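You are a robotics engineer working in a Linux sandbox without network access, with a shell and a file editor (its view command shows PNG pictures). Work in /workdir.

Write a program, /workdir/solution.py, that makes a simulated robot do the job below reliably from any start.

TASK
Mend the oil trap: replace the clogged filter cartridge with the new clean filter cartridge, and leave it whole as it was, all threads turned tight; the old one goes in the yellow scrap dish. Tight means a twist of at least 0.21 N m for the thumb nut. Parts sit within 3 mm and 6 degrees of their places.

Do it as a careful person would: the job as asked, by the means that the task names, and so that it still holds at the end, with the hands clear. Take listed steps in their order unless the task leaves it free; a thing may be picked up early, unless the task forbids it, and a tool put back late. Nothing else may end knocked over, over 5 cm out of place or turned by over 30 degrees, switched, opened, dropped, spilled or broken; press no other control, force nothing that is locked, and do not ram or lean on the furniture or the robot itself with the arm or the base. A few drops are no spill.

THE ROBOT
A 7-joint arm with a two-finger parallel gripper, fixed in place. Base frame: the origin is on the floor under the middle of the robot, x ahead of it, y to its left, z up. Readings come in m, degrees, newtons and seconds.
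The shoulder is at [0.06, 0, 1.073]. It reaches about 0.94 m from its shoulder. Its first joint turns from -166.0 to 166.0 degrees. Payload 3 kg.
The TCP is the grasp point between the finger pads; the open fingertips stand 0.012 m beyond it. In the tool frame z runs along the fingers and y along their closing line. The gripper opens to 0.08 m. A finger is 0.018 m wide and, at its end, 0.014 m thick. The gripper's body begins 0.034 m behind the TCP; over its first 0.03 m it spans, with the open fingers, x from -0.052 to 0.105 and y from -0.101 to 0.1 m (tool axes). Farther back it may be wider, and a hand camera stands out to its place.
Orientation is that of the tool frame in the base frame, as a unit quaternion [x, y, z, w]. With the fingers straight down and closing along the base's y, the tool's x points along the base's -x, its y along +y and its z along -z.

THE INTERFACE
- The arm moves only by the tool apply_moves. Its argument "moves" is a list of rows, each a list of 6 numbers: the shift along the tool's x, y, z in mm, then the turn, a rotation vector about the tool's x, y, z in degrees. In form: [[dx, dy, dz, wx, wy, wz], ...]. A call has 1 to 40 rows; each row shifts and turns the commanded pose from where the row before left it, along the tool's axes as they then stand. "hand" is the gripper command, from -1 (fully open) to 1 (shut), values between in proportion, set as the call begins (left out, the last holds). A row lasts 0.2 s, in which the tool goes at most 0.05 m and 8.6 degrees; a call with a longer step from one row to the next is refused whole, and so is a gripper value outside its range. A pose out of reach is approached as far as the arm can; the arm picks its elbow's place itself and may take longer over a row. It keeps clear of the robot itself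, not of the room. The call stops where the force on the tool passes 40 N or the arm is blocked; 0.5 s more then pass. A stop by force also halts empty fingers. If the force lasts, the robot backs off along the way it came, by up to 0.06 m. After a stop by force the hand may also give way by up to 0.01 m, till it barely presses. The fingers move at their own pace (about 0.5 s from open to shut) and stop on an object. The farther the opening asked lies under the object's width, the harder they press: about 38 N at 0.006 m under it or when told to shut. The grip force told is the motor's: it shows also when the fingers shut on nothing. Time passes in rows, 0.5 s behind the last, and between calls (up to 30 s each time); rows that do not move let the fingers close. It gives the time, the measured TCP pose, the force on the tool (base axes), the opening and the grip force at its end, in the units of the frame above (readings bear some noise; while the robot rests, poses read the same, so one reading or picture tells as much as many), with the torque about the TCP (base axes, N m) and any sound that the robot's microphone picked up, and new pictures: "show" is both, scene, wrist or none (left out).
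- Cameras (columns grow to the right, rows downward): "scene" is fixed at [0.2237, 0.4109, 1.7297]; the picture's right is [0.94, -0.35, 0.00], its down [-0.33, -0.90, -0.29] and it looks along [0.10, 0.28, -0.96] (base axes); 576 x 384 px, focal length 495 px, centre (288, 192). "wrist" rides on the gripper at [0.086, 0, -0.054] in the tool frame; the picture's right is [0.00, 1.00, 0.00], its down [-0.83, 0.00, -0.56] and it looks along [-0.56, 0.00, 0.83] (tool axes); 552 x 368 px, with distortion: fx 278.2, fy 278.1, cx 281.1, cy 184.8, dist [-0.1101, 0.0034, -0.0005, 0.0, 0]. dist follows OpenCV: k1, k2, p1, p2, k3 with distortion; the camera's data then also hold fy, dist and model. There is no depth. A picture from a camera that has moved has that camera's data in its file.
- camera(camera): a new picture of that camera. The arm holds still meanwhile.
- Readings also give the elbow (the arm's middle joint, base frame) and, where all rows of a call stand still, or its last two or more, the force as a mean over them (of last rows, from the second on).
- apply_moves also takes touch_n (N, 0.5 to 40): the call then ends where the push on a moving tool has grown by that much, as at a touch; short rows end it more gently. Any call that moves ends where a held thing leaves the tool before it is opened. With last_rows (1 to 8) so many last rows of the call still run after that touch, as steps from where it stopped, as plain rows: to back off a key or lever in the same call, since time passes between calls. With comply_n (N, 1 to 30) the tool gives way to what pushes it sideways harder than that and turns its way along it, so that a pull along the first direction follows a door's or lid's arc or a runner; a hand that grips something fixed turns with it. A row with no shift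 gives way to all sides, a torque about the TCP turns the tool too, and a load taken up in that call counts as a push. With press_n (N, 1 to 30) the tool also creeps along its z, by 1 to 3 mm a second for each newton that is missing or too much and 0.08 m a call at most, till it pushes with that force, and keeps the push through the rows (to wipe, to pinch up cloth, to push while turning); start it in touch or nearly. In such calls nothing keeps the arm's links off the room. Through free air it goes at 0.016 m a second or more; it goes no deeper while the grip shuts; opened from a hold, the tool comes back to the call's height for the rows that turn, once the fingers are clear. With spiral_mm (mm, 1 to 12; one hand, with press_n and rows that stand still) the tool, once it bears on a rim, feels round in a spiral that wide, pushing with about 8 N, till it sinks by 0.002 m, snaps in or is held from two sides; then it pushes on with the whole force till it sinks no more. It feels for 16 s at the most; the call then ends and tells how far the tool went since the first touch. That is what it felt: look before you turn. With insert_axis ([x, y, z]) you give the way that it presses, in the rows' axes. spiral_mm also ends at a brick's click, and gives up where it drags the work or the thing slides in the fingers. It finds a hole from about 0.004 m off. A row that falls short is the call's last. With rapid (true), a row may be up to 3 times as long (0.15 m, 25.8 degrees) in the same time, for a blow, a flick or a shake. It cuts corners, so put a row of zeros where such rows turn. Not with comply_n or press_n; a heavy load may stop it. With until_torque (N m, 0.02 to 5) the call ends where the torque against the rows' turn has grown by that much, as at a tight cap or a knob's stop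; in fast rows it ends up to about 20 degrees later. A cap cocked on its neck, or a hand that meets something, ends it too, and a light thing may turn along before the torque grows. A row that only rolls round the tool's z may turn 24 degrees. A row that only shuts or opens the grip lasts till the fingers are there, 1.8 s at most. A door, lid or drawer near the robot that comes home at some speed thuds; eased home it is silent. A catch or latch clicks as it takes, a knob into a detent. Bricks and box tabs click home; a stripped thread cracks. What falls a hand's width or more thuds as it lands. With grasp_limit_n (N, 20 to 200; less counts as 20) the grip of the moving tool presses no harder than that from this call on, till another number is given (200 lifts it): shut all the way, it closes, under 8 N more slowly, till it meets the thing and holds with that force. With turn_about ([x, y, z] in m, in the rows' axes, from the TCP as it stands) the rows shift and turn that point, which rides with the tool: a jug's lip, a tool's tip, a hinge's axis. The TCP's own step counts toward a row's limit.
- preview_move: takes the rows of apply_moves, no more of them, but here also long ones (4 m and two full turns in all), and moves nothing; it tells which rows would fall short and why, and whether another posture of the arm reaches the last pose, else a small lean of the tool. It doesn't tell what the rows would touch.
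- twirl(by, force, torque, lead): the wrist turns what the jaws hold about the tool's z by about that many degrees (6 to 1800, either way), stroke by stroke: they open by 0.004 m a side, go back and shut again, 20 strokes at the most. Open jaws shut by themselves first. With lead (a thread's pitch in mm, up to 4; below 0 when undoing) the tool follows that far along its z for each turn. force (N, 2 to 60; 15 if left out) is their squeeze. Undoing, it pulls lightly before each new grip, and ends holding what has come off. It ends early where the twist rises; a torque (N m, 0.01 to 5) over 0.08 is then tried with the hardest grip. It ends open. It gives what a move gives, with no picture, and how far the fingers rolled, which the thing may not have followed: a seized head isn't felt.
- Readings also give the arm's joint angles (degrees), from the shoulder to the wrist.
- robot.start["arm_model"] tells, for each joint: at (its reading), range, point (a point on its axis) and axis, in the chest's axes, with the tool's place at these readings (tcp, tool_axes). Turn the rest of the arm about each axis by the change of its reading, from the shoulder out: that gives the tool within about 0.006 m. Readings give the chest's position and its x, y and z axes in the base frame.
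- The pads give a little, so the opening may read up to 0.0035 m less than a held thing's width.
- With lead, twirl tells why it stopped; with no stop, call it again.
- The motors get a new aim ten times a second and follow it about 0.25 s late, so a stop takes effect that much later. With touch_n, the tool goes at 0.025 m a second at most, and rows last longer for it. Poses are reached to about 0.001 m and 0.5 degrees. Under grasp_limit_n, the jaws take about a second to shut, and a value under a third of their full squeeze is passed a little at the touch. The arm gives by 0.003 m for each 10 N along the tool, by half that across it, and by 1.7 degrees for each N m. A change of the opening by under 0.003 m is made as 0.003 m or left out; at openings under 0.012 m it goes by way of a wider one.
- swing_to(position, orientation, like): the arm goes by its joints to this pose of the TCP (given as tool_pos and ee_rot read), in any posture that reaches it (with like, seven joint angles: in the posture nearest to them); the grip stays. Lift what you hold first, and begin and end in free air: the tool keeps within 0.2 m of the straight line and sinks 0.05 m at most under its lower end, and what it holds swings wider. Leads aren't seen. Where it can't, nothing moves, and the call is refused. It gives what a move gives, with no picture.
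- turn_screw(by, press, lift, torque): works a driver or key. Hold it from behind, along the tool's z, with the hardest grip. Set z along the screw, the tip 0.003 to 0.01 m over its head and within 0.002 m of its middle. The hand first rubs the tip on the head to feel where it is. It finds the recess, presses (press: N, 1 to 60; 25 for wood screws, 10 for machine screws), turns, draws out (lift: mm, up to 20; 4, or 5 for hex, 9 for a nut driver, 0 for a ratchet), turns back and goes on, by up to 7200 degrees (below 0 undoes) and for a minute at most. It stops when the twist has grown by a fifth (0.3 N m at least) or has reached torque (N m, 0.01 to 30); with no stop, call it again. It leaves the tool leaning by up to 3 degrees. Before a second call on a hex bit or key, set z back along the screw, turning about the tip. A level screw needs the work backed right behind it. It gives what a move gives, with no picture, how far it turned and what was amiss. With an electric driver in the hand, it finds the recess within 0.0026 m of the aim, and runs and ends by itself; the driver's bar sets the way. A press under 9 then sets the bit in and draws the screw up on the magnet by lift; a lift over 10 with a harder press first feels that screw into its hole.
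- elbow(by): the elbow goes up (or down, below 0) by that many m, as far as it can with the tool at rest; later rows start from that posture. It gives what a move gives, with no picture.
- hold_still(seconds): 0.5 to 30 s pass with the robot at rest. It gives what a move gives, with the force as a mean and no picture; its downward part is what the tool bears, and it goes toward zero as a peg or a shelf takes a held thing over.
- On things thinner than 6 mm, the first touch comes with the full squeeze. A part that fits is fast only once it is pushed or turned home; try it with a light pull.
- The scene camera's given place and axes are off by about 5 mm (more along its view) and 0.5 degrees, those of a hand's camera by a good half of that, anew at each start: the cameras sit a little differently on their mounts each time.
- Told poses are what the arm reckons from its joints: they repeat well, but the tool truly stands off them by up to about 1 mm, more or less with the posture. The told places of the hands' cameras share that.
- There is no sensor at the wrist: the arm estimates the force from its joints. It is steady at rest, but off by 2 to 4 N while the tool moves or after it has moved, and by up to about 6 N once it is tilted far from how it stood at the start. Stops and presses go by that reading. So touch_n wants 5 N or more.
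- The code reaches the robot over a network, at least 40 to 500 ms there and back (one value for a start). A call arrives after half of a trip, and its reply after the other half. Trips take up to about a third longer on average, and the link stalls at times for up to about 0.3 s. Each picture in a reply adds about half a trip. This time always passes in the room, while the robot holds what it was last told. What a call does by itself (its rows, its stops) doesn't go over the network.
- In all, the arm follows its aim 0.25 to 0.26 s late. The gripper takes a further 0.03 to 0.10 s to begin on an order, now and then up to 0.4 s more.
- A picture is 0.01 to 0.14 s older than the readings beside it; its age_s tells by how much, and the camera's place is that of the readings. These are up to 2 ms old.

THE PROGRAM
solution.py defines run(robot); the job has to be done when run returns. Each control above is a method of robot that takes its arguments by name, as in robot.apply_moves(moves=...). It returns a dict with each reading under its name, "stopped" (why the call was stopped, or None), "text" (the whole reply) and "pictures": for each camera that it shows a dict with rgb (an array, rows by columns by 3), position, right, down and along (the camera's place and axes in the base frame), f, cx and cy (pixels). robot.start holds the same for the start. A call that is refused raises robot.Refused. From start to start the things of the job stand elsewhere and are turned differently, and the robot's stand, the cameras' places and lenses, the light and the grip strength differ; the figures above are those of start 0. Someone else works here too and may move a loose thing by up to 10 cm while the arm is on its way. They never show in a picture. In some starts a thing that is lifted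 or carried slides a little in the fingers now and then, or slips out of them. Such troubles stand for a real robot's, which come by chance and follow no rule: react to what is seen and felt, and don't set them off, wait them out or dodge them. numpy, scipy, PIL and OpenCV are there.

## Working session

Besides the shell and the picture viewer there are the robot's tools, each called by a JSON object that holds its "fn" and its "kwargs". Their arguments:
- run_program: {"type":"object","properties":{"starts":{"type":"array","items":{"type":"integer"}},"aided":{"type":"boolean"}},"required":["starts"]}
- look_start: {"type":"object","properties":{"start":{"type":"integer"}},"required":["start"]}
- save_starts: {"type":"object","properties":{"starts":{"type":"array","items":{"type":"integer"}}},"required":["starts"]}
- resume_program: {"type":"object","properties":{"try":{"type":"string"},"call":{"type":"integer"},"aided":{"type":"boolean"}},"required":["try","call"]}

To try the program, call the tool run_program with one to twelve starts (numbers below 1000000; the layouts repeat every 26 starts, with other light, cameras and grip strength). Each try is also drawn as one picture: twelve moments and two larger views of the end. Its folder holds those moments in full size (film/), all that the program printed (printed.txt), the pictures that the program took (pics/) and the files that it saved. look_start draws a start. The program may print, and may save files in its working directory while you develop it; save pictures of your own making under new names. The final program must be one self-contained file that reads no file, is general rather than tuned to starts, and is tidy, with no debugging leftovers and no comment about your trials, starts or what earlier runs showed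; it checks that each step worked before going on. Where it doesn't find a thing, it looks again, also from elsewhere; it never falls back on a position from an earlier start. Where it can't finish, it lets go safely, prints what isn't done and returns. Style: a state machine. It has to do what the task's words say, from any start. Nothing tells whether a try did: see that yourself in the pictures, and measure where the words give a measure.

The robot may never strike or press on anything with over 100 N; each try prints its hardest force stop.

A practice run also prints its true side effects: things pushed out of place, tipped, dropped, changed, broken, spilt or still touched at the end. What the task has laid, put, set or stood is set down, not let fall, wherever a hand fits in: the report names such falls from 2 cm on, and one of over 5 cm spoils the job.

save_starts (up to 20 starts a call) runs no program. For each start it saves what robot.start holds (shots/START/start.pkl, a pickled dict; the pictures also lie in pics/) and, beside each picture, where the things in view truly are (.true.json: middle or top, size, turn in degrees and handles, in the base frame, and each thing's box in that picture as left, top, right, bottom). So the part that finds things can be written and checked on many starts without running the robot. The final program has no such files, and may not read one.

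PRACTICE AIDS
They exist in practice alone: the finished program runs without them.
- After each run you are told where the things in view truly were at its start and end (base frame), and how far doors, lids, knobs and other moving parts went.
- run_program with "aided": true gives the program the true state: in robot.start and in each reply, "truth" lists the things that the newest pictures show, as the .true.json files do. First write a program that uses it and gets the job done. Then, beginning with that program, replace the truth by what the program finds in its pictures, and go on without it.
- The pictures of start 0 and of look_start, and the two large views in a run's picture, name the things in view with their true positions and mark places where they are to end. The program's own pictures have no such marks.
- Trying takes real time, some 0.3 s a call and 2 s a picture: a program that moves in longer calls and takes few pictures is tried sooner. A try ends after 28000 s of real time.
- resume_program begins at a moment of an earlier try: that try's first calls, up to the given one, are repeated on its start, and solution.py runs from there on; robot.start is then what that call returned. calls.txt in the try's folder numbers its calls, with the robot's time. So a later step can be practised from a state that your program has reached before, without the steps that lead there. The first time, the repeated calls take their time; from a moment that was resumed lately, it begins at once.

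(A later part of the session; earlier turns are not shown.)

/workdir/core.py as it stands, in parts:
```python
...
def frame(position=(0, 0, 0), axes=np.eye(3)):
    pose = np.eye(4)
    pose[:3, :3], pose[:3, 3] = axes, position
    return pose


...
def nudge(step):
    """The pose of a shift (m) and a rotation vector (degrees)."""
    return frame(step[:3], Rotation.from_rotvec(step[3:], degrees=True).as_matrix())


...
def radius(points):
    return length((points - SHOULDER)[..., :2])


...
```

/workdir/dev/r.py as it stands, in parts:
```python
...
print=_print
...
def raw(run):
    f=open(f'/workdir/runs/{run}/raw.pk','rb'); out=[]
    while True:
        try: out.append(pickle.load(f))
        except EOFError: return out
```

```bash
cd /workdir && cat src/i_nuts.py src/j_job.py
```

```text
# ------------------------------------------------------------------ the nuts

STROKE_ROLLS = (-75, 165)  # a stroke turns the hand from one of these rolls to the other
STROKE = STROKE_ROLLS[1] - STROKE_ROLLS[0]
THREAD_LENGTH = THREAD_START - NUT_SEAT
TIGHTENING_TORQUE = 0.35  # N m; well above the 0.21 asked for, and below where the fingers slip


def height_of(nut):
    """How far above its seat a nut is on its stud."""
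    return (nut.local - nut.seat)[2, 3]


class Threads:
    """Turns the thumb nuts stroke by stroke, and follows their height with the hand's camera."""

    def __init__(self, handling):
        self.handling = handling
        self.arm, self.bench, self.eyes = handling.arm, handling.bench, handling.eyes
        self.seats_gauged = set()

    def reach_round(self, nut, roll):
        self.handling.reach_round(nut, lambda: [self.bench.grip(nut, azimuth(nut.middle) + roll, 0)])

    def swing(self, nut, roll):
        """Opens the fingers and turns them round the nut."""
        self.arm.fingers(nut.width + 0.012, then=self.arm.rolling(roll - roll_of(self.arm.aim)))

    def gauge(self, nut, rolls):
        """Measures a nut from both ends of a stroke, and centres the fingers on it."""
        looks = []
        for roll in rolls:
            self.swing(nut, roll)
            looks.append((self.eyes.view(), self.eyes.blockers(nut)))
        pose = self.eyes.gauge(looks, nut)
        if pose is None:
            raise Trouble(f"the {nut.name} does not show on its stud")
        shift = (pose - nut.pose)[:3, 3]
        self.bench.trap.put(frame(shift * (1, 1, 0)) @ self.bench.trap.pose)
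        nut.local = raised(nut.local, shift[2])
        if nut.name not in self.seats_gauged:
            self.seats_gauged.add(nut.name)
            nut.seat = nut.local
        self.arm.go(self.bench.grip_like(nut, self.arm.aim))

    def stroke(self, nut, degrees, press=0.0):
        """Grips the nut and turns it, anticlockwise from above, along its thread."""
        rise, push = degrees / 360 * THREAD_PITCH, [[0.0, 0.0, 1000 * press, 0.0, 0.0, 0.0]] * bool(press)
        free = self.arm.fingers(0, then=push + self.arm.rolling(degrees, rise) + list(np.negative(push).tolist()))
        if not free or not self.handling.grasps(nut):
            self.arm.fingers(nut.opening)
            raise Trouble(f"the {nut.name} does not turn")
        nut.local = raised(nut.local, rise)

    def comes_off(self, nut):
        """Pulls lightly at the gripped nut."""
        start, height = self.arm.aim, self.arm.pose[2, 3]
        self.arm.send(rows_between(start, raised(start, 0.003), 0.002))
        if self.arm.pose[2, 3] - height > 0.0022:
            return True
        self.arm.send(rows_between(self.arm.aim, start, 0.002))
        return False

    def undo(self, nut):
        """Turns a nut off its stud and ends with it in the hand."""
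        self.reach_round(nut, STROKE_ROLLS[1])
        for count in range(18):
            if count % 3:
                self.swing(nut, STROKE_ROLLS[0])
            else:
                self.gauge(nut, STROKE_ROLLS[::-1])
            self.stroke(nut, STROKE)
            in_hand = inverse(self.arm.pose) @ nut.pose
            if height_of(nut) > THREAD_LENGTH and self.comes_off(nut):
                nut.holder, nut.local = self.arm, in_hand
                return
        self.arm.fingers(nut.opening)
        raise Trouble(f"the {nut.name} does not come off its thread")

    def run_down(self, nut, height):
        """Turns a nut down its stud to a height above its seat; it is pressed until the thread has taken."""
        self.reach_round(nut, STROKE_ROLLS[0])
        taken = False
        for count in range(24):
            if count % 3 and taken:
                self.swing(nut, STROKE_ROLLS[1])
            else:
                self.gauge(nut, STROKE_ROLLS)
                taken = height_of(nut) < THREAD_LENGTH - THREAD_PITCH / 2
            degrees = (height_of(nut) - height) / THREAD_PITCH * 360
            if degrees > 20:
                self.stroke(nut, -min(degrees, STROKE), 0.0 if taken else 0.0015)
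            if degrees <= STROKE:
                return self.arm.fingers(nut.opening)
        self.arm.fingers(nut.opening)
        raise Trouble(f"the {nut.name} does not go down its thread")

    def tighten(self, nut):
        self.reach_round(nut, STROKE_ROLLS[0])
        self.gauge(nut, (STROKE_ROLLS[0], 120))
        self.arm.note(self.arm.robot.twirl(by=400, lead=1000 * THREAD_PITCH, torque=TIGHTENING_TORQUE, force=15))
        self.arm.aim = self.arm.pose
        tight = "rose to the torque" in self.arm.reading["text"]
        self.arm.fingers(nut.opening)
        if not tight:
            raise Trouble(f"the {nut.name} has not come tight")
        nut.local = nut.seat


# ------------------------------------------------------------------- the job

STUD_REACH = 0.797  # the upright hand can turn a nut up to this far from the shoulder
ATTEMPTS = 4  # at each step


class State(Enum):
    SURVEY = "find the things"
    CALIBRATE = "measure the trap"
    READY_CARTRIDGE = "stand the clean cartridge within reach"
    BRING_TRAP_NEAR = "bring the trap within reach"
    UNDO_NUTS = "take off the thumb nuts"
    LIFT_BAR = "take off the clamp bar"
    LIFT_BOWL = "take off the bowl"
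    SCRAP_CLOGGED = "put the clogged cartridge in the scrap dish"
    FIT_CLEAN = "fit the clean cartridge"
    FIT_BOWL = "fit the bowl"
    FIT_BAR = "fit the clamp bar"
    FIT_NUTS = "screw on the thumb nuts"
    TIGHTEN = "tighten the thumb nuts"
    PUT_TRAP_BACK = "put the trap back"
    INSPECT = "check the work"
    RECOVER = "recover"
    GIVE_UP = "give up"
    DONE = "done"


STEPS = list(State)[:list(State).index(State.RECOVER)]


class Job:
    """The state machine. Each state has a method of its name, which gives the next state."""

    def __init__(self, robot):
        self.robot, self.handling = robot, Handling(robot)
        self.arm, self.bench, self.eyes = self.handling.arm, self.handling.bench, self.handling.eyes
        self.threads = Threads(self.handling)
        self.state = self.step = State.SURVEY
        self.failures = dict.fromkeys(STEPS, 0)
        self.trap_home = None

    def advance(self):
        if self.state in STEPS:
            self.step = self.state
        try:
            self.state = getattr(self, self.state.name.lower())()
        except (Trouble, self.robot.Refused) as trouble:
            print(f"Trying to {self.step.value}: {trouble}.")
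            self.failures[self.step] += 1
            self.state = State.RECOVER if self.failures[self.step] < ATTEMPTS else State.GIVE_UP

    def survey(self):
        bench, eyes = self.bench, self.eyes
        self.arm.note(self.robot.hold_still(seconds=0.5))
        self.arm.aim = start = self.arm.pose
        for swing in (0, 25, -25):
            if swing:
                axes = tool_axes(azimuth(start[:3, 3]) + swing)
                self.arm.go(frame(SHOULDER - 0.4 * axes[:, 0], axes))
            view = eyes.view("scene")
            if bench.board.pose is not None or eyes.find_board(view):
                for thing in (bench.trap, bench.dish, bench.clean):
                    if thing.pose is None:
                        eyes.spot(view, thing, bench.board.middle, 0.4)
            if all(thing.pose is not None for thing in bench.things):
                break
        if bench.board.pose is None:
            raise Trouble("the board is not to be found")
        if bench.trap.pose is None:
            self.handling.seek(bench.trap)
        return State.CALIBRATE

    def calibrate(self):
        trap, looks = self.bench.trap, []
        from_scene = trap.pose
        self.arm.fingers(FULL_OPENING)
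        for roll in (-60, 60, 175):
            self.handling.travel(drawn_in(frame((*trap.middle[:2], BOARD_TOP + 0.172),
                                                tool_axes(azimuth(trap.middle) + roll))))
            view = self.eyes.view()
            if not self.eyes.spot(view, trap):
                self.handling.seek(trap)
                raise Trouble("the trap is not where it was")
            looks.append((view, trap.pose))
        if not self.eyes.calibrate(looks):
            raise Trouble("the views of the trap do not agree")
        shift = (trap.pose - from_scene)[:3, 3] * (1, 1, 0)
        if length(shift) < 0.025:
            self.eyes.align_scene(shift)
        for thing in (self.bench.dish, self.bench.clean):
            if thing.pose is None:
                self.handling.seek(thing)
        return State.READY_CARTRIDGE

    def ready_cartridge(self):
        bench, clean = self.bench, self.bench.clean
        for _ in range(4):
            if self.handling.held is None and bench.handy(clean):
                return State.BRING_TRAP_NEAR
            self.handling.pick(clean, lambda: clean.lying and bench.standing_grips(clean) or bench.grips(clean))
            self.handling.park(clean, lying=next(bench.parking(clean), None) is None)
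        raise Trouble("the clean cartridge does not come to stand")

    def carry_trap(self, place):
        """Carries the whole trap by its bar, just above the board."""
        arm, trap = self.arm, self.bench.trap
        self.handling.pick(trap, lambda: (grip for grip in self.bench.grips(trap)
                                          if in_reach(place @ inverse(trap.pose) @ grip)))
        tool = place @ inverse(trap.pose) @ arm.aim
        arm.send(arm.rows_through([raised(arm.aim, 0.013), raised(tool, 0.013)], 0.008))
        arm.send(rows_between(arm.aim, raised(arm.aim, -0.013), 0.002))
        self.handling.let_go(trap, upright(*trap.pose[:2, 3], BOARD_TOP, bearing(trap.pose[:3, 0])))

    def bring_trap_near(self):
        bench = self.bench
        if bench.stud_reach(bench.trap.pose) > STUD_REACH:
            if self.trap_home is None:
                self.trap_home = bench.trap.pose
            self.carry_trap(bench.trap_place())
        if bench.stud_reach(bench.trap.pose) > STUD_REACH:
            raise Trouble("a thumb nut is still out of reach")
        return State.UNDO_NUTS

    def undo_nuts(self):
        for nut in self.bench.nuts:
            if nut.holder is self.bench.trap:
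                self.threads.undo(nut)
            if nut.holder is self.arm:
                self.handling.park(nut)
        return State.LIFT_BAR

    def take_off(self, part):
        if part.holder is not None:
            self.handling.pick(part)
            self.handling.park(part)

    def lift_bar(self):
        self.take_off(self.bench.bar)
        return State.LIFT_BOWL

    def lift_bowl(self):
        self.take_off(self.bench.bowl)
        return State.SCRAP_CLOGGED

    def scrap_clogged(self):
        bench = self.bench
        self.handling.fetch(bench.clogged, bench.dish_places)
        self.handling.set_down(bench.clogged, bench.dish_places, bench.dish)
        if bench.inside(bench.dish, bench.clogged.middle) < 0.015:
            raise Trouble("the clogged cartridge is not in the dish")
        return State.FIT_CLEAN

    def fit_clean(self):
        self.handling.seat(self.bench.clean, entry=0.018, push=20)
        return State.FIT_BOWL

    def fit_bowl(self):
        self.handling.seat(self.bench.bowl, entry=BLOCK_TOP - RECESS_FLOOR)
        return State.FIT_BAR

    def fit_bar(self):
        self.handling.seat(self.bench.bar, entry=STUD_TOP - BAR_SEAT)
        return State.FIT_NUTS

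    def fit_nuts(self):
        for nut in self.bench.nuts[::-1]:
            if nut.holder is not self.bench.trap:
                self.handling.seat(nut, entry=STUD_TOP - NUT_SEAT, rest=THREAD_LENGTH)
            if height_of(nut) > 0.0005:
                self.threads.run_down(nut, 0.00025)
        return State.TIGHTEN

    def tighten(self):
        for nut in (*self.bench.nuts, self.bench.nuts[0]):
            self.threads.tighten(nut)
        return State.PUT_TRAP_BACK

    def put_trap_back(self):
        if self.trap_home is not None and self.bench.trap_fits(self.trap_home):
            self.carry_trap(self.trap_home)
        return State.INSPECT

    def inspect(self):
        self.handling.travel(self.handling.lookout(self.bench.trap.middle, 0))
        print("The oil trap is mended.")
        return State.DONE

    def recover(self):
        """Takes stock after a mishap, and goes back to the step that it came in."""
        handling = self.handling
        self.arm.aim = self.arm.pose
        lost = handling.held if handling.held and not handling.grasps(handling.held) else None
        if lost:
            lost.put(upright(*lost.middle[:2], BOARD_TOP))
            lost.fallen = True
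        self.arm.feel(handling.hover(self.arm.aim), 2 * GUARD_FORCE)
        if lost:
            handling.seek(lost)
        return self.step

    def give_up(self):
        print("Not done:", "; ".join(step.value for step in STEPS[STEPS.index(self.step):]) + ".")
        return State.DONE


def run(robot):
    job = Job(robot)
    while job.state is not State.DONE:
        job.advance()
```

```bash
cd /workdir && cat dev/hooks.py dev/r.py dev/mk.py dev/ed.py dev/lg dev/lg.py dev/t.py
```

```text
# ---------------------------------------------------------------- DEV HOOKS
import pickle, time, os, traceback
np.set_printoptions(precision=1, suppress=True, linewidth=200)
TRUE = {'scrap dish': 'yellow scrap dish', 'oil trap': 'oil trap base', 'clean cartridge': 'clean filter cartridge',
        'clogged cartridge': 'clogged filter cartridge', 'bowl': 'trap bowl', 'clamp bar': 'clamp bar',
        'first thumb nut': 'thumb nut', 'second thumb nut': 'thumb nut'}
class Dev: n = 0; t = 0; truth = []; job = None; last = {}; pic = None
def log(*a):
    with open('log.txt', 'a') as f: print(f'[{Dev.n} {Dev.t:.0f}]', *a, file=f)
def resid(thing, pose=None):
    pose = thing.pose if pose is None else pose
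    ts = [t for t in Dev.truth if t['name'] == TRUE.get(thing.name)]
    if pose is None or not ts: return 'at %s' % (None if pose is None else pose[:3, 3] * 1e3)
    m = carry(pose, thing.shape.middle)
    if 'top' in ts[0]: m = pose[:3, 3] + UP * DISH_FLOOR
    t = min(ts, key=lambda t: length(m - t.get('centre', t.get('top'))))
    e = (m - t.get('centre', t.get('top'))) * 1e3
    s = f"err {e} tilt {lean(pose):.1f}/{t.get('tilt')}"
    if not thing.shape.round: s += f" dyaw {wrap(bearing(pose[:3, 0]) - t['yaw'], 180):.1f}"
    if thing.shape is NUT: s += f" yaw {t['yaw']}"
    if thing.holder is Dev.job.arm: s += f" tool-err {Dev.job.arm.pose[:3, :3].T @ e} local {thing.local[:3, 3] * 1e3}"
    return s
def snapshot(job):
    b = job.bench
    things = {t.name: dict({k: v for k, v in vars(t).items() if k in ('local', 'seat', 'fallen')},
                           holder=None if t.holder is None else getattr(t.holder, 'name', 'arm')) for t in b.things + [b.board]}
    plain = lambda o: {k: v for k, v in vars(o).items() if v is None or isinstance(v, (np.ndarray, float, int, set, str))}
    return dict(things=things, corr=dict(job.eyes.corrections), eyes=plain(job.eyes), arm=plain(job.arm), job=plain(job),
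                threads=plain(job.threads), state=job.state.name, step=job.step.name, truth=Dev.truth, n=Dev.n)
def restore(job, s, folder):
    b = job.bench; by = {t.name: t for t in b.things + [b.board]}; by['arm'] = job.arm; by[None] = None
    for name, d in s['things'].items(): vars(by[name]).update(dict(d, holder=by[d['holder']]))
    job.eyes.corrections = dict(s['corr'])
    for o, k in ((job.eyes, 'eyes'), (job.arm, 'arm'), (job, 'job'), (job.threads, 'threads')): vars(o).update(s[k])
    job.state, job.step = State[s['state']], State[s['step']]
    if os.path.exists(folder + '/mat.pkl'):
        for picture, pose in pickle.load(open(folder + '/mat.pkl', 'rb')):
            v = View(picture); v.pose = pose; v.picture = picture; b.mat_views.append(v)
def watch(o):
    "logs true things that are not where the program thinks"
    b, arm = Dev.job.bench, Dev.job.arm
    if Dev.job.eyes.depth_doubt or 'tool_pos' not in o: return
    tool = frame(o['tool_pos'], Rotation.from_quat(o['ee_rot']).as_matrix())
    for thing in b.things:
        ts = [t for t in Dev.truth if t['name'] == TRUE[thing.name]]
        if thing.pose is None or not ts: continue
        carried = thing.holder is arm or thing.holder is not None and thing.holder.holder is arm
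        if carried and thing.holder is not arm: continue
        pose = tool @ thing.local if carried else thing.pose
        m = carry(pose, thing.shape.middle) if thing is not b.dish else pose[:3, 3] + UP * DISH_FLOOR
        t = min(ts, key=lambda t: length(m - t.get('centre', t.get('top'))))
        e = (t.get('centre', t.get('top')) - m) * 1e3
        if thing.shape is NUT and len(ts) < 2 and length(e) > 30: continue
        now = np.r_[tool[:3, :3].T @ e if carried else e, t.get('tilt', 0) - lean(pose)]
        was = Dev.last.get(thing.name, np.zeros(4))
        if length(now - was) > (2.2 if carried else 4) and length(now) > 2.2: log('!! TRUE', thing.name, 'in hand' if carried else 'at rest', now, t.get('centre'), t.get('tilt'), t.get('yaw'))
        if length(now - was) > (2.2 if carried else 4): Dev.last[thing.name] = now
class Proxy:
    def __init__(s, robot): s.robot, s.start, s.Refused = robot, robot.start, robot.Refused
    def __getattr__(s, name):
        def call(**kw):
            Dev.n += 1
            try: o = getattr(s.robot, name)(**kw)
            except s.Refused as e: log('REFUSED', name, e); raise
            Dev.t = o.get('time_s', Dev.t); Dev.truth = o.get('truth', Dev.truth)
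            with open('raw.pk', 'ab') as f: pickle.dump((Dev.n, name, kw, {k: v for k, v in o.items() if k != 'pictures'}), f)
            watch(o)
            if name == 'camera': Dev.pic = o['pictures'][kw['camera']]
            else:
                std = ('time_s', 'tool_pos', 'ee_rot', 'wrist_force', 'moment', 'width', 'grip_force', 'joint angles', 'elbow', 'chest position', 'chest axes', "joints allow a turn about the tool's z of", 'mean force', 'truth')
                rows = kw.pop('moves', [])
                log('  .', name[:5], len(rows), np.sum(rows, 0) if rows else '', {k: np.round(v, 2).tolist() for k, v in kw.items()}, '->', np.array(o.get('tool_pos', 0)) * 1e3, 'F', o.get('wrist_force'), 'w', o.get('width'),
                    [l[:150] for l in o['text'].split('\n') if l.split(':')[0] not in std])
            return o
        return call
def hook(cls, name, describe):
    inner = getattr(cls, name)
    def outer(self, *a, **k):
        t0 = time.process_time(); r = inner(self, *a, **k); d = describe(self, r, *a, **k)
        if d is not None: log(name, d, '(%.1fs)' % (time.process_time() - t0))
        return r
    setattr(cls, name, outer)
def saved(eyes, view, camera='wrist'):
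    view.picture = Dev.pic
    pickle.dump(dict(snapshot(Dev.job), camera=camera), open(f'v_{Dev.n:03d}.pkl', 'wb'))
def bested(eyes, r, view, thing, *a, **k): Dev.last.setdefault('best', []).append(round(float(r[0]), 2))
def supports(): return Dev.last.pop('best', [])
def install():
    hook(Eyes, 'view', saved); hook(Eyes, 'best', bested)
    hook(Eyes, 'spot', lambda s, r, view, thing, *a, **k: f'{thing.name} {r:.2f} {supports()} {resid(thing)}')
    hook(Eyes, 'see_held', lambda s, r, view, thing: f'{thing.name} {r} {supports()} {resid(thing)}')
    hook(Eyes, 'see_seated', lambda s, r, view, thing, *a: f'{thing.name} {r} {supports()} {resid(thing)}')
    hook(Eyes, 'calibrate', lambda s, r, looks: f'{r} {np.array(row_between(np.eye(4), s.corrections["wrist"])).round(2).tolist()} {resid(s.bench.trap)}')
    hook(Threads, 'gauge', lambda s, r, nut, *a: f'{nut.name} height {height_of(nut) * 1e3:.2f} {resid(nut)}')
    hook(Handling, 'clasp', lambda s, r, thing: f'{thing.name} w {s.arm.width} {resid(thing)}')
    hook(Handling, 'lower', lambda s, r, thing, *a: f'{thing.name} above {r * 1e3:.1f} {resid(thing)}')
    hook(Handling, 'let_go', lambda s, r, thing, *a: f'{thing.name} {resid(thing)}')
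    hook(Handling, 'seek', lambda s, r, thing, *a: f'{thing.name} {resid(thing)}')
def run(robot):
    install(); Dev.truth = robot.start.get('truth', []); t0 = time.time()
    job = Dev.job = Job(Proxy(robot)); mats = 0
    if RESUME and robot.start['time_s'] > 0:
        s = pickle.load(open(RESUME, 'rb')); restore(job, s, os.path.dirname(RESUME)); Dev.n = s['n']
    try:
        while job.state is not State.DONE and job.state.name != STOP:
            log('=====', job.state.name); pickle.dump(snapshot(job), open(f'st_{Dev.n:03d}_{job.state.name}.pkl', 'wb'))
            if len(job.bench.mat_views) != mats:
                mats = len(job.bench.mat_views); pickle.dump([(v.picture, v.pose) for v in job.bench.mat_views], open('mat.pkl', 'wb'))
            job.advance()
    except Exception:
        print(traceback.format_exc()[-900:]); log(traceback.format_exc())
    print(f'calls {Dev.n} sim {Dev.t:.0f}s real {time.time() - t0:.0f}s cpu {time.process_time():.0f}s')
_print = print
def print(*a, **k):
    if 'file' not in k: log('PRINT', *a)
    _print(*a, **k)
"offline replay: J,v = at('020_start3', 18)"
import sys,os,subprocess; sys.path.insert(0,'/workdir/dev')
import pickle,glob,json,time,numpy as np,cv2
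src=''.join(open(f).read() for f in sorted(glob.glob('/workdir/src/*.py')))+open('/workdir/dev/hooks.py').read()
exec(compile(src,'prog','exec'),globals())
print=_print
np.set_printoptions(precision=2,suppress=True,linewidth=200)
class FakeRobot:
    start=dict(tool_pos=[0,0,1],ee_rot=[0,1,0,0],width=0.08)
    class Refused(Exception): pass
def at(run,n):
    d=f'/workdir/runs/{run}'; s=pickle.load(open(f'{d}/v_{n:03d}.pkl','rb')); J=Dev.job=Job(FakeRobot()); restore(J,s,d); Dev.truth=s['truth']
    vs=views(run); f=sorted(glob.glob(f'{d}/pics/*.json'),key=lambda f:int(os.path.basename(f).split('_')[0]))[vs.index(n)-len(vs)]
    P=json.load(open(f)); P['rgb']=cv2.imread(f[:-4]+'png')[:,:,::-1]
    v=View(P); v.raw=P['rgb']; v.told=v.pose.copy(); v.pose=v.pose@J.eyes.corrections[s['camera']]; v.truth=s['truth']
    return J,v
def views(run): return sorted(int(os.path.basename(f)[2:-4]) for f in glob.glob(f'/workdir/runs/{run}/v_*.pkl'))
def true_pose(thing):
    ts=[t for t in Dev.truth if t['name']==TRUE[thing.name]]
    if not ts: return None
    t=min(ts,key=lambda t:length(thing.middle-t.get('centre',t.get('top'))))
    return upright(*(np.array(t['centre'])-thing.shape.middle),t['yaw'])
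def draw(sightings,x,scale=3,im=None):
    v=sightings[0].view
    if im is None: im=cv2.resize(v.raw[:,:,::-1].copy(),None,fx=scale,fy=scale,interpolation=cv2.INTER_CUBIC)
    for s in sightings:
        m=s.misfit(x); px=s.view.pixels(carry(s.placed(x),s.points))
        for p,e,t in zip(px,m,s.trust):
            cv2.circle(im,tuple(int(round(c*16)) for c in (p+0.5)*scale-0.5),16,(0,255,0) if abs(e)<0.7 and t>0.4 else (0,255,255) if abs(e)<1.5 and t>0.2 else (0,0,255),-1,cv2.LINE_AA,4)
    return im
def overlay(v,shape,pose,bl=(),scale=3,im=None):
    I=inverse(v.pose); s=Sighting(v,shape,lambda x:I@pose,[(a,I@b) for a,b in bl]); s.measure(0,2)
    return draw([s],0,scale,im=im)
def cut(im,v,p,r=70,scale=3):
    c=np.clip(v.project(np.array(p)),r,[v.rgb.shape[1]-r,v.rgb.shape[0]-r]).astype(int)
    return im[(c[1]-r)*scale:(c[1]+r)*scale,(c[0]-r)*scale:(c[0]+r)*scale]
def sheet(ims,cols,out='/tmp/a.png'):
    H=max(i.shape[0] for i in ims);W=max(i.shape[1] for i in ims)
    ims=[np.pad(i,((0,H-i.shape[0]),(0,W-i.shape[1]),(0,0))) for i in ims]
    while len(ims)%cols: ims.append(ims[0]*0)
    cv2.imwrite(out,np.vstack([np.hstack(ims[i:i+cols]) for i in range(0,len(ims),cols)]))
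def raw(run):
    f=open(f'/workdir/runs/{run}/raw.pk','rb'); out=[]
    while True:
        try: out.append(pickle.load(f))
        except EOFError: return out
"usage: mk.py [resume=runs/..../st_x.pkl] [stop=STATE] [extra=file.py] | final"
import sys,glob,os
src=''.join(open(f).read() for f in sorted(glob.glob('/workdir/src/*.py')))
open('/workdir/core.py','w').write(src)
o=dict(a.split('=') for a in sys.argv[1:] if '=' in a)
if 'final' not in sys.argv:
    r=o.get('resume'); r=r and os.path.abspath(glob.glob(r)[0])
    src+=open('/workdir/dev/hooks.py').read()+f"\nRESUME={r!r}\nSTOP={o.get('stop')!r}\n"
    if 'extra' in o: src+=open(o['extra']).read()
compile(src,'s','exec'); open('/workdir/solution.py','w').write(src); print(len(src.split('\n')),'lines')
def sub(f,a,b,n=1):
    f='/workdir/'+f; s=open(f).read(); assert s.count(a)>=1,(f,a); assert n==0 or s.count(a)==1,('many',f,a); open(f,'w').write(s.replace(a,b))
def between(f,a,b,new):
    "replace from the start of a up to (not including) b; b=None: to the end"
    f='/workdir/'+f; s=open(f).read(); assert s.count(a)==1,(f,a,s.count(a)); i=s.index(a); j=len(s) if b is None else s.index(b,i+1); open(f,'w').write(s[:i]+new+s[j:])
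#!/bin/bash
# lg run from to [all]
awk -v a=$2 -v b=$3 -v all=$4 '{n=substr($1,2)+0} n>=a && n<=b && (all!="" || $3!=".")' /workdir/runs/$1/log.txt | sed -e 's/  */ /g' -e 's/tilt 0.0\/0 //' -e 's/ ([0-9.]*s)$//' -e "s/'grasp_limit_n'/gl/" -e 's/ \[\]$//' -e 's/thumb nut/nut/' | cut -c1-${W:-200}
import sys,re
L=open(sys.argv[1]+'/log.txt').read().split('\n')
a,b=int(sys.argv[2]),int(sys.argv[3])
for i,l in enumerate(L[a:b],a):
    parts=[p for p in l.split(' | ') if not re.match('(chest|elbow|joints allow|joint angles|mean force)',p)]
    print(i,' '.join(p.split(': ',1)[-1].replace(' ','') if k<7 else p[:150] for k,p in enumerate(parts)))
import sys,pickle,glob,time,json; sys.path.insert(0,'/workdir')
import numpy as np
np.set_printoptions(precision=4,suppress=True,linewidth=170)
def build():
    src=''.join(open(f).read() for f in sorted(glob.glob('/workdir/src/*.py')))
    open('/workdir/core.py','w').write(src)
build()
from core import *
def load(name):
    P=pickle.load(open(f'/workdir/runs/{name}.pkl','rb')); v=View(P); v.tool=frame(P['tool_pos'],P['R']); v.width=P['width']; v.truth=P['truth']; v.raw=P['rgb']; v.told=v.pose.copy(); v.name=name
    return v
def truth(v,name): return [t for t in v.truth if t['name']==name]
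def draw(sightings,x,scale=3,crop=None,im=None):
    v=sightings[0].view
    if im is None: im=cv2.resize(v.raw[:,:,::-1].copy(),None,fx=scale,fy=scale,interpolation=cv2.INTER_CUBIC)
    for s in sightings:
        m=s.misfit(x); px=s.view.pixels(carry(s.placed(x),s.points))
        for p,e,t in zip(px,m,s.trust):
            cv2.circle(im,tuple(int(round(c*16)) for c in (p+0.5)*scale-0.5),20,(0,255,0) if abs(e)<0.7 and t>0.4 else (0,255,255) if abs(e)<1.5 and t>0.2 else (0,0,255),-1,cv2.LINE_AA,4)
    if crop: im=im[int(crop[1]*scale):int(crop[3]*scale),int(crop[0]*scale):int(crop[2]*scale)]
    return im
def sheet(ims,cols,out='/tmp/a.png'):
    H=max(i.shape[0] for i in ims);W=max(i.shape[1] for i in ims)
    ims=[np.pad(i,((0,H-i.shape[0]),(0,W-i.shape[1]),(0,0))) for i in ims]
    while len(ims)%cols: ims.append(ims[0]*0)
    cv2.imwrite(out,np.vstack([np.hstack(ims[i:i+cols]) for i in range(0,len(ims),cols)]))
def back(v,px,pose,axis,val):
    "pixel -> point on plane coordinate[axis]=val, in the frame in which the camera has `pose`"
    K=np.array([[v.focal[0],0,v.centre[0]],[0,v.focal[1],v.centre[1]],[0,0,1]])
    u=cv2.undistortPointsIter(np.array(px,float).reshape(-1,1,2),K,v.dist,None,None,(3,50,1e-9)).reshape(-1,2)
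    d=np.c_[u,np.ones(len(u))]@pose[:3,:3].T; o=pose[:3,3]
    return o+d*((val-o[axis])/d[:,axis])[:,None]
MT=frame((0.0858,-0.0003,-0.0538),np.array([[0,-0.8269,-0.5623],[1,0,0],[0,-0.5623,0.8269]]))
def shot(s,cam='scene'):
    d=pickle.load(open(f'/workdir/shots/{s}/start.pkl','rb')); P=d['pictures'][cam]; v=View(P); v.raw=P['rgb']; v.name=str(s)
    v.truth=json.load(open(glob.glob(f'/workdir/shots/{s}/pics/*{cam}*.true.json')[0]))['things']; return v
SHOTS=list(range(27))+[30,37,43,46,52,78,104,1004,5017,90001,777777]
def overlay(v,shape,pose,bl=(),scale=3,im=None):
    I=inverse(v.pose); s=Sighting(v,shape,lambda x:I@pose,[(a,I@b) for a,b in bl]); s.measure(0,2)
    return draw([s],0,scale,im=im)
def cut(im,v,p,r=70,scale=3):
    c=np.clip(v.project(np.array(p)),r,[v.rgb.shape[1]-r,v.rgb.shape[0]-r]).astype(int)
    return im[(c[1]-r)*scale:(c[1]+r)*scale,(c[0]-r)*scale:(c[0]+r)*scale]
```

```bash
cd /workdir && W=170 dev/lg 021_start8 230 420 | head -150
```

```text
[231 443] clasp second nut w 0.0275 err [ 0.2 0.5 -0.5] yaw -171.0 tool-err [-0.4 -0.4 0.5] local [-0.4 0. 14.2]
[234 447] see_held second nut True [1.04, 1.04] err [ 0.2 1.3 -0.4] tilt 0.2/0 yaw -169.0 tool-err [-1.2 -0.7 0.4] local [-1.1 -0.3 14.4]
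[234 447] spot oil trap 0.95 [0.95] err [ 0.2 1.6 -0.5] dyaw 0.1
[237 450] see_held second nut True [1.02, 1.02] err [-0.3 1.7 -0. ] tilt 0.4/0 yaw -169.0 tool-err [-1.7 -0.3 0. ] local [-1.1 -0.3 14.4]
[237 450] spot oil trap 0.92 [0.92] err [ 0.1 1.4 -0.5] dyaw 0.0
[239 454] lower second nut above 0.5 err [-0.1 0.9 -0.2] tilt 0.3/0 yaw -172.0 tool-err [-0.8 -0.3 0.2] local [-1.1 -0.3 14.4]
[242 456] spot oil trap 0.93 [0.93] err [ 0.3 1.4 -0.5] dyaw -0.0
[242 456] see_seated second nut True [1.17] err [-0.2 1.2 -0.7] yaw -172.0
[242 456] let_go second nut err [-0.2 1.2 -0.7] yaw -172.0
[245 461] spot oil trap 0.94 [0.94] err [ 1.4 0.1 -0.5] dyaw 0.0
[253 470] gauge second nut height 7.90 err [ 0.6 -0.2 0.2] yaw -172.0
[259 480] gauge second nut height 6.82 err [ 0.4 -0.7 0.1] yaw -52.0
[265 488] gauge second nut height 6.32 err [ 0.7 -0.1 0.6] yaw 66.0
[272 498] gauge second nut height 6.18 err [-0.6 -0.4 1.5] yaw -173.0
[282 518] gauge second nut height 3.04 err [-0.1 0.4 0.4] yaw -174.0
[293 540] gauge second nut height 0.54 err [ 0.2 -0.2 0.9] yaw -178.0
[298 548] spot first nut 1.08 [1.08] err [ 1.6 -0.7 0.5] yaw -19.0
[301 557] clasp first nut w 0.0278 err [ 1.4 0.5 -0.5] yaw -19.0 tool-err [-1.4 -0.3 0.5] local [-0.4 -0. 14.9]
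[303 561] see_held first nut True [1.02, 1.02] err [1. 0.9 0.1] tilt 0.3/0 yaw -3.0 tool-err [-1.3 -0.1 -0.1] local [-0.4 0.4 14.7]
[303 561] spot oil trap 0.90 [0.9] err [ 0.3 0.7 -0.5] dyaw -1.4
[306 564] see_held first nut True [1.02, 1.02] err [0.7 0.5 0.4] tilt 0.2/0 yaw -3.0 tool-err [-0.8 -0.2 -0.4] local [-0. -0.4 14.5]
[306 564] spot oil trap 0.87 [0.87] err [ 1.1 0.2 -0.5] dyaw -1.3
[308 568] lower first nut above 4.3 err [0.7 0.3 0.1] tilt 0.2/0 yaw -3.0 tool-err [-0.7 -0.3 -0.1] local [-0. -0.4 14.5]
[309 576] !! TRUE oil trap at rest [-3.1 6.8 0.5 -0. ] [0.285, 0.682, 0.787] 0 -45.0
[309 576] !! TRUE clean cartridge at rest [-3.1 6.8 -0. 0. ] [0.285, 0.682, 0.78] 0 -72.0
[309 576] !! TRUE bowl at rest [-3.1 5.8 -0. 0. ] [0.285, 0.681, 0.788] 0 -18.0
[309 576] !! TRUE clamp bar at rest [-3.1 5.8 1. 1. ] [0.285, 0.681, 0.828] 1 -45.0
[309 576] !! TRUE second nut at rest [ 1.7 11.1 -0.6 -0. ] [0.324, 0.642, 0.84] 0 105.0
[311 579] lower first nut above 0.5 err [1.3 0.1 0.3] tilt 0.3/0 yaw -6.0 tool-err [-0.9 -0.9 -0.3] local [-0. -0.4 14.5]
[313 581] !! TRUE first nut at rest [-8.8 2.5 0.2 -0. ] [0.245, 0.722, 0.848] 0 -6.0
[314 581] spot oil trap 0.86 [0.16, 0.86] err [ 0.4 0.4 -0.5] dyaw -0.7
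[314 581] see_seated first nut True [1.09] err [ 1.3 0.5 -0.2] yaw -6.0
[314 581] let_go first nut err [ 1.3 0.5 -0.2] yaw -6.0
[317 584] spot oil trap 0.82 [0.82, 0.82, 0.82] err [ 0.3 0.1 -0.5] dyaw -0.7
[325 596] gauge first nut height 7.60 err [ 0.5 -0.2 0.4] yaw -6.0
[331 605] gauge first nut height 6.71 err [0.3 0.1 0.5] yaw 114.0
[338 615] gauge first nut height 5.94 err [-0.2 -0.3 0.8] yaw -126.0
[344 623] gauge first nut height 5.00 err [ 0.4 -0.1 0.8] yaw -6.0
[355 646] gauge first nut height 2.56 err [ 0.3 -0.3 0.4] yaw -8.0
[361 661] ===== TIGHTEN
[364 665] spot oil trap 0.83 [0.83, 0.83, 0.83] err [-0.2 0.3 -0.5] dyaw -0.3
[371 675] gauge first nut height 0.09 err [ 0.3 -0.1 -0.1] yaw 48.0
[372 712] !! TRUE first nut at rest [ 2.7 2.1 0.1 -0. ] [0.247, 0.725, 0.841] 0 43.0
[373 713] PRINT Trying to tighten the nuts: the first thumb nut has not come tight.
[373 713] ===== RECOVER
[374 715] ===== TIGHTEN
[377 718] spot oil trap 0.84 [0.69, 0.84, 0.84] err [ 0.6 -0.1 -0.5] dyaw -0.1
[384 728] gauge first nut height 0.45 err [0.4 0.2 0.3] yaw 43.0
[389 770] spot oil trap 0.86 [0.86] err [ 1.6 0.7 -0.5] dyaw -1.2
[396 778] gauge second nut height 0.35 err [ 0.2 -0.3 0.7] yaw 101.0
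[401 799] spot oil trap 0.87 [0.87] err [ 0.8 0.2 -0.5] dyaw -0.6
[408 808] gauge first nut height -0.24 err [ 1. -0.1 -0.4] yaw 37.0
[410 820] ===== PUT_TRAP_BACK
[410 820] ===== INSPECT
[411 825] PRINT The oil trap is mended.
[411 825] PRINT calls 411 sim 825s real 1380s cpu 55s
```

View /workdir/start0/pics/000_scene.png

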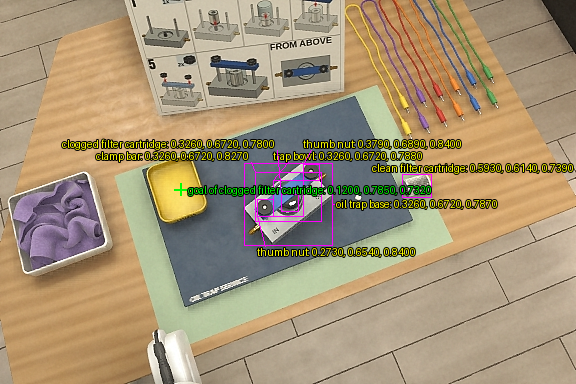

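```bash
cd /workdir && cat > /tmp/k1.py <<'E'
import sys; sys.path.insert(0,'dev')
from r import *
run=sys.argv[1]; a,b=int(sys.argv[2]),int(sys.argv[3])
R=raw(run); cmd=None
for n,name,kw,o in R:
    if 'tool_pos' not in o: continue
    meas=frame(o['tool_pos'],Rotation.from_quat(o['ee_rot']).as_matrix())
    if name!='apply_moves' or cmd is None: cmd=meas; continue
    for row in kw['moves']: cmd=cmd@nudge(np.r_[np.array(row[:3])/1000,row[3:]])
    d=np.r_[(meas-cmd)[:3,3]*1e3,Rotation.from_matrix(meas[:3,:3]@cmd[:3,:3].T).as_rotvec(degrees=True)]
    if a<=n<=b: print(n,len(kw['moves']),np.sum(kw['moves'],0).round(1),{k:v for k,v in kw.items() if k in('touch_n','press_n')},'STOP' if o['stopped'] else '',d.round(2), 'r %.2f'%radius(meas[:3,3]))
    if o['stopped'] or 'press_n' in kw: cmd=meas
E
python3 /tmp/k1.py 021_start8 180 260 | sed 's/  */ /g'
```

```text
180 1 [-0.5 -0. -0. -0.1 -0. -0. ] {} [-0.83 -1.33 1.03 -0. -0.07 -0.1 ] r 0.71
181 13 [-0.1 -0. 34.1 -0. 0. -0. ] {'touch_n': 7} STOP [-1.17 -1.08 8.33 -0. -0.07 -0.1 ] r 0.71
182 8 [-0.1 0. 12. 0. 0. 0. ] {'touch_n': 13} STOP [-0.1 0.5 12.1 0. 0. 0. ] r 0.71
183 1 [0. 0. 0. 0. 0. 0.] {} [ 0.8 -0.7 -0.3 0. 0. 0. ] r 0.71
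184 6 [ 0.3 -0.1 -82.5 0. 0. 0. ] {} [ 0.3 -1.2 -0.51 0. 0. 0. ] r 0.71
185 1 [-1.2 0.4 -0.5 0. 0. 0. ] {} [ 0.5 -0.9 -1.13 0. 0. 0. ] r 0.71
187 1 [0. 0. 0. 0. 0. 0.] {} [ 0.5 -1. -1.13 0. 0. 0. ] r 0.71
188 6 [113.2 138.1 0.3 -0. -0.3 -36.1] {} [ 0.59 -1.58 -0.41 0. 0. 0.21] r 0.55
190 1 [-0.5 -0.5 0. 0. -0. 0. ] {} [-0.09 -0.99 -0.21 -0.05 0.16 0.05] r 0.55
191 22 [ 0. 0. 103. -0. -0. -0.] {'touch_n': 11} [ 0.01 -0.79 -0.81 -0.05 0.16 0.05] r 0.55
192 1 [0. 0. 0. 0. 0. 0.] {} [-0.09 -0.79 -0.71 -0.05 0.16 0.05] r 0.55
193 12 [ -0.5 -176.5 -140. -0.2 0. -43.4] {} [ 0.81 -1.32 -1.01 -0.07 0.06 -0.04] r 0.71
195 1 [ 0.1 0.2 0. -0. -0. -0. ] {} [ 0.39 -0.87 -0.11 -0.06 0.17 -0.15] r 0.71
196 21 [ 0.1 -0.3 97.6 -0. 0. -0. ] {'touch_n': 11} [-0.41 -1.17 -1.01 -0.06 0.17 -0.15] r 0.71
198 1 [-0.5 -0.3 -0. -0. 0. 0. ] {} [ 0.12 -1.61 -0.91 -0.06 0.17 -0.15] r 0.71
199 11 [ 0. -0.1 23.4 0. 0. -0. ] {'touch_n': 7} STOP [ 0.22 -1.71 12.59 -0.06 0.17 -0.15] r 0.71
200 3 [0. 0. 0. 0. 0. 0.] {'press_n': 8} [-2.1 0.4 -6. 0.26 0.21 2.64] r 0.71
201 1 [0. 0. 0. 0. 0. 0.] {} [0. 0. 0. 0. 0. 0.] r 0.71
202 5 [ 0.1 -0. 7.1 0. 0. 0. ] {'touch_n': 7} STOP [ 0. -0.2 7. -0.13 -0.1 0. ] r 0.71
203 1 [0. 0. 0. 0. 0. 0.] {} [-1.2 0.1 -0.6 0. 0. 0. ] r 0.71
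204 6 [ -0.4 0.2 -77.4 0. 0. 0. ] {} [-1.5 -0.3 -0.38 0. 0. 0. ] r 0.71
205 1 [ 1.4 -0.6 -0.4 0. 0. 0. ] {} [-1.3 -0.4 -0.96 0.11 -0.01 -0. ] r 0.71
207 1 [0. 0. 0. 0. 0. 0.] {} [-1.4 -0.5 -0.96 0. 0. 0. ] r 0.71
208 8 [ 18.1 172.3 0.3 -0. 0.4 -55.9] {} [-0.95 -0.17 -0.28 0.26 -0.02 0.48] r 0.58
210 1 [ 0.1 -0.1 0. -0. 0. 0.1] {} [-0.85 -0.14 -0.48 0.04 -0.11 0.39] r 0.58
211 29 [ 0. 0. 138.5 0. 0. 0. ] {'touch_n': 11} [ 0.25 -0.04 0.82 0.04 -0.11 0.39] r 0.58
212 1 [0. 0. 0. 0. 0. 0.] {} [ 0.25 -0.04 0.92 0.04 -0.11 0.39] r 0.58
213 20 [ -49.3 -149.8 -141.4 -0.1 0.1 96.4] {} [-1.42 0.1 0.52 0.06 -0.33 0.27] r 0.71
215 1 [ 0.4 -0.2 0. 0. 0.1 0.1] {} [-1.19 -0.39 0.62 0.17 -0.17 0.05] r 0.71
216 1 [-0.3 0.2 1. -0.2 0. 0. ] {} [-1.07 -0.09 1.12 0.35 -0.34 0.1 ] r 0.71
217 5 [-0. -0. 15.2 -0. -0. -0. ] {'touch_n': 11} [-1.32 0.36 1.16 0.35 -0.34 0.1 ] r 0.71
219 1 [ 0.1 0.2 0. 0. -0.1 0. ] {} [-1.67 -0.33 1.46 0.25 -0.41 0.14] r 0.71
220 14 [-0. -0. 40.1 -0. -0. 0. ] {'touch_n': 7} STOP [-1.45 0.1 8.88 0.25 -0.41 0.14] r 0.71
221 1 [0. 0. 0. 0. 0. 0.] {} [0. 0. 0. 0. 0. 0.] r 0.71
222 5 [ 0.1 -0.2 -44.5 0. 0. 0. ] {} [ 0.3 0.2 -0.11 -0.26 0.25 -0. ] r 0.71
224 1 [0. 0. 0. 0. 0. 0.] {} [ 0.3 0.1 -0.21 -0.26 0.25 -0. ] r 0.71
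225 8 [196.6 154.3 0.2 -0.2 -0.1 17.7] {} [ 0.95 -0.07 0.6 0.16 0.03 -0.23] r 0.47
226 1 [-0.4 0.9 0.6 -0. 0.2 -0.2] {} [ 0.6 -0.03 1.1 -0.09 0.48 0.21] r 0.47
228 1 [-0.2 -0.6 0. -0. 0. -0. ] {} [ 0.06 -0.33 1.1 -0.09 0.48 0.21] r 0.47
229 1 [ 0.1 -0.9 0.5 0.5 -0.1 0.4] {} [ 0.16 -0.09 1.09 -0.28 0.2 0.13] r 0.47
230 29 [ 0. 0. 137.5 0. 0. -0. ] {'touch_n': 11} [ 0.11 -0.4 0.79 -0.28 0.2 0.13] r 0.47
231 1 [0. 0. 0. 0. 0. 0.] {} [ 0.01 -0.5 0.79 -0.28 0.2 0.13] r 0.47
232 13 [-166.2 -137.2 -139.8 0.2 0.3 -2.1] {} [ 0.46 0.51 0.32 -0.12 0.23 0.11] r 0.68
233 1 [ 0.1 1.3 0.1 -0.2 -0.1 -0.1] {} [ 0.68 -0.31 0.63 -0.16 -0.02 -0.14] r 0.68
235 1 [-0.4 0. -0. 0. 0.1 0. ] {} [ 0.05 -0.17 0.53 -0.07 0.04 -0.14] r 0.68
236 4 [-0.1 0.1 14.9 0. 0. -0. ] {'touch_n': 11} [ 0.29 -0.4 -0.03 -0.07 0.04 -0.14] r 0.68
238 1 [ 0.1 0.3 -0. 0. 0.3 0. ] {} [ 0.6 -0.22 0.17 0.23 0.17 -0.14] r 0.68
239 11 [-0.3 0.1 21. 0. 0. -0. ] {'touch_n': 7} STOP [ 0.72 -0.07 8.8 0.19 0.33 0.02] r 0.68
240 1 [0. 0. 0. 0. 0. 0.] {} [-0.6 -0.6 -0.1 0. 0. 0. ] r 0.68
241 4 [ 0.2 -0.1 -25.6 0. 0. 0. ] {} [-0.5 -0.2 0.22 -0.44 -0.25 -0. ] r 0.68
243 1 [0. 0. 0. 0. 0. 0.] {} [-0.6 -0.2 0.12 -0.44 -0.25 -0. ] r 0.68
244 16 [ -0.9 0.8 0.3 -0.7 -0.1 120. ] {} [-0.66 -0.11 0.7 -0.46 -0.08 -0.19] r 0.68
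246 1 [-1.3 -1.1 0. 0. -0. -0. ] {} [-0.85 0.22 0.5 -0.46 -0.08 -0.07] r 0.68
247 1 [-0.9 -0.1 0.5 -0.4 0.1 -0.1] {} [-0.71 -0.37 1. -0.11 0.01 -0.14] r 0.68
248 7 [ 0. 0. 25.7 -0. 0. 0. ] {'touch_n': 11} [-0.77 -0.08 0.79 -0.23 0.02 -0.14] r 0.68
249 2 [0. 0. 0. 0. 0. 0.1] {} [-0.77 -0.08 0.79 -0.23 0.01 -0.01] r 0.68
251 11 [ 0. 0. 0. 0. 0. -240.] {} [-0.37 -0.48 0.39 -0.26 -0.24 0.52] r 0.68
253 1 [-0.4 -0.2 -0.9 -0. -0. 0. ] {} [ 0.08 -0.36 0.59 -0.26 -0.24 0.06] r 0.68
254 13 [ 0. 0. 0.8 0. 0. 240. ] {} [-1.62 0.23 0.62 -0.59 -0.19 -0.12] r 0.68
255 2 [ 0. 0. 0. 0. 0. -0.] {} [ 0.18 -0.17 0.42 -0.59 -0.19 -0.15] r 0.68
257 11 [ 0. 0. 0. 0. 0. -240.] {} [-1.32 -0.47 0.72 -0.21 -0.35 0.65] r 0.68
259 1 [-0.5 0.1 0.2 -0. -0. 0. ] {} [-0.51 -0.14 -0.13 -0.31 -0.39 0.14] r 0.68
260 13 [ 0. 0. 0.8 0. 0. 240. ] {} [-0.9 0.26 0.11 -0.59 -0.19 -0.37] r 0.68
```

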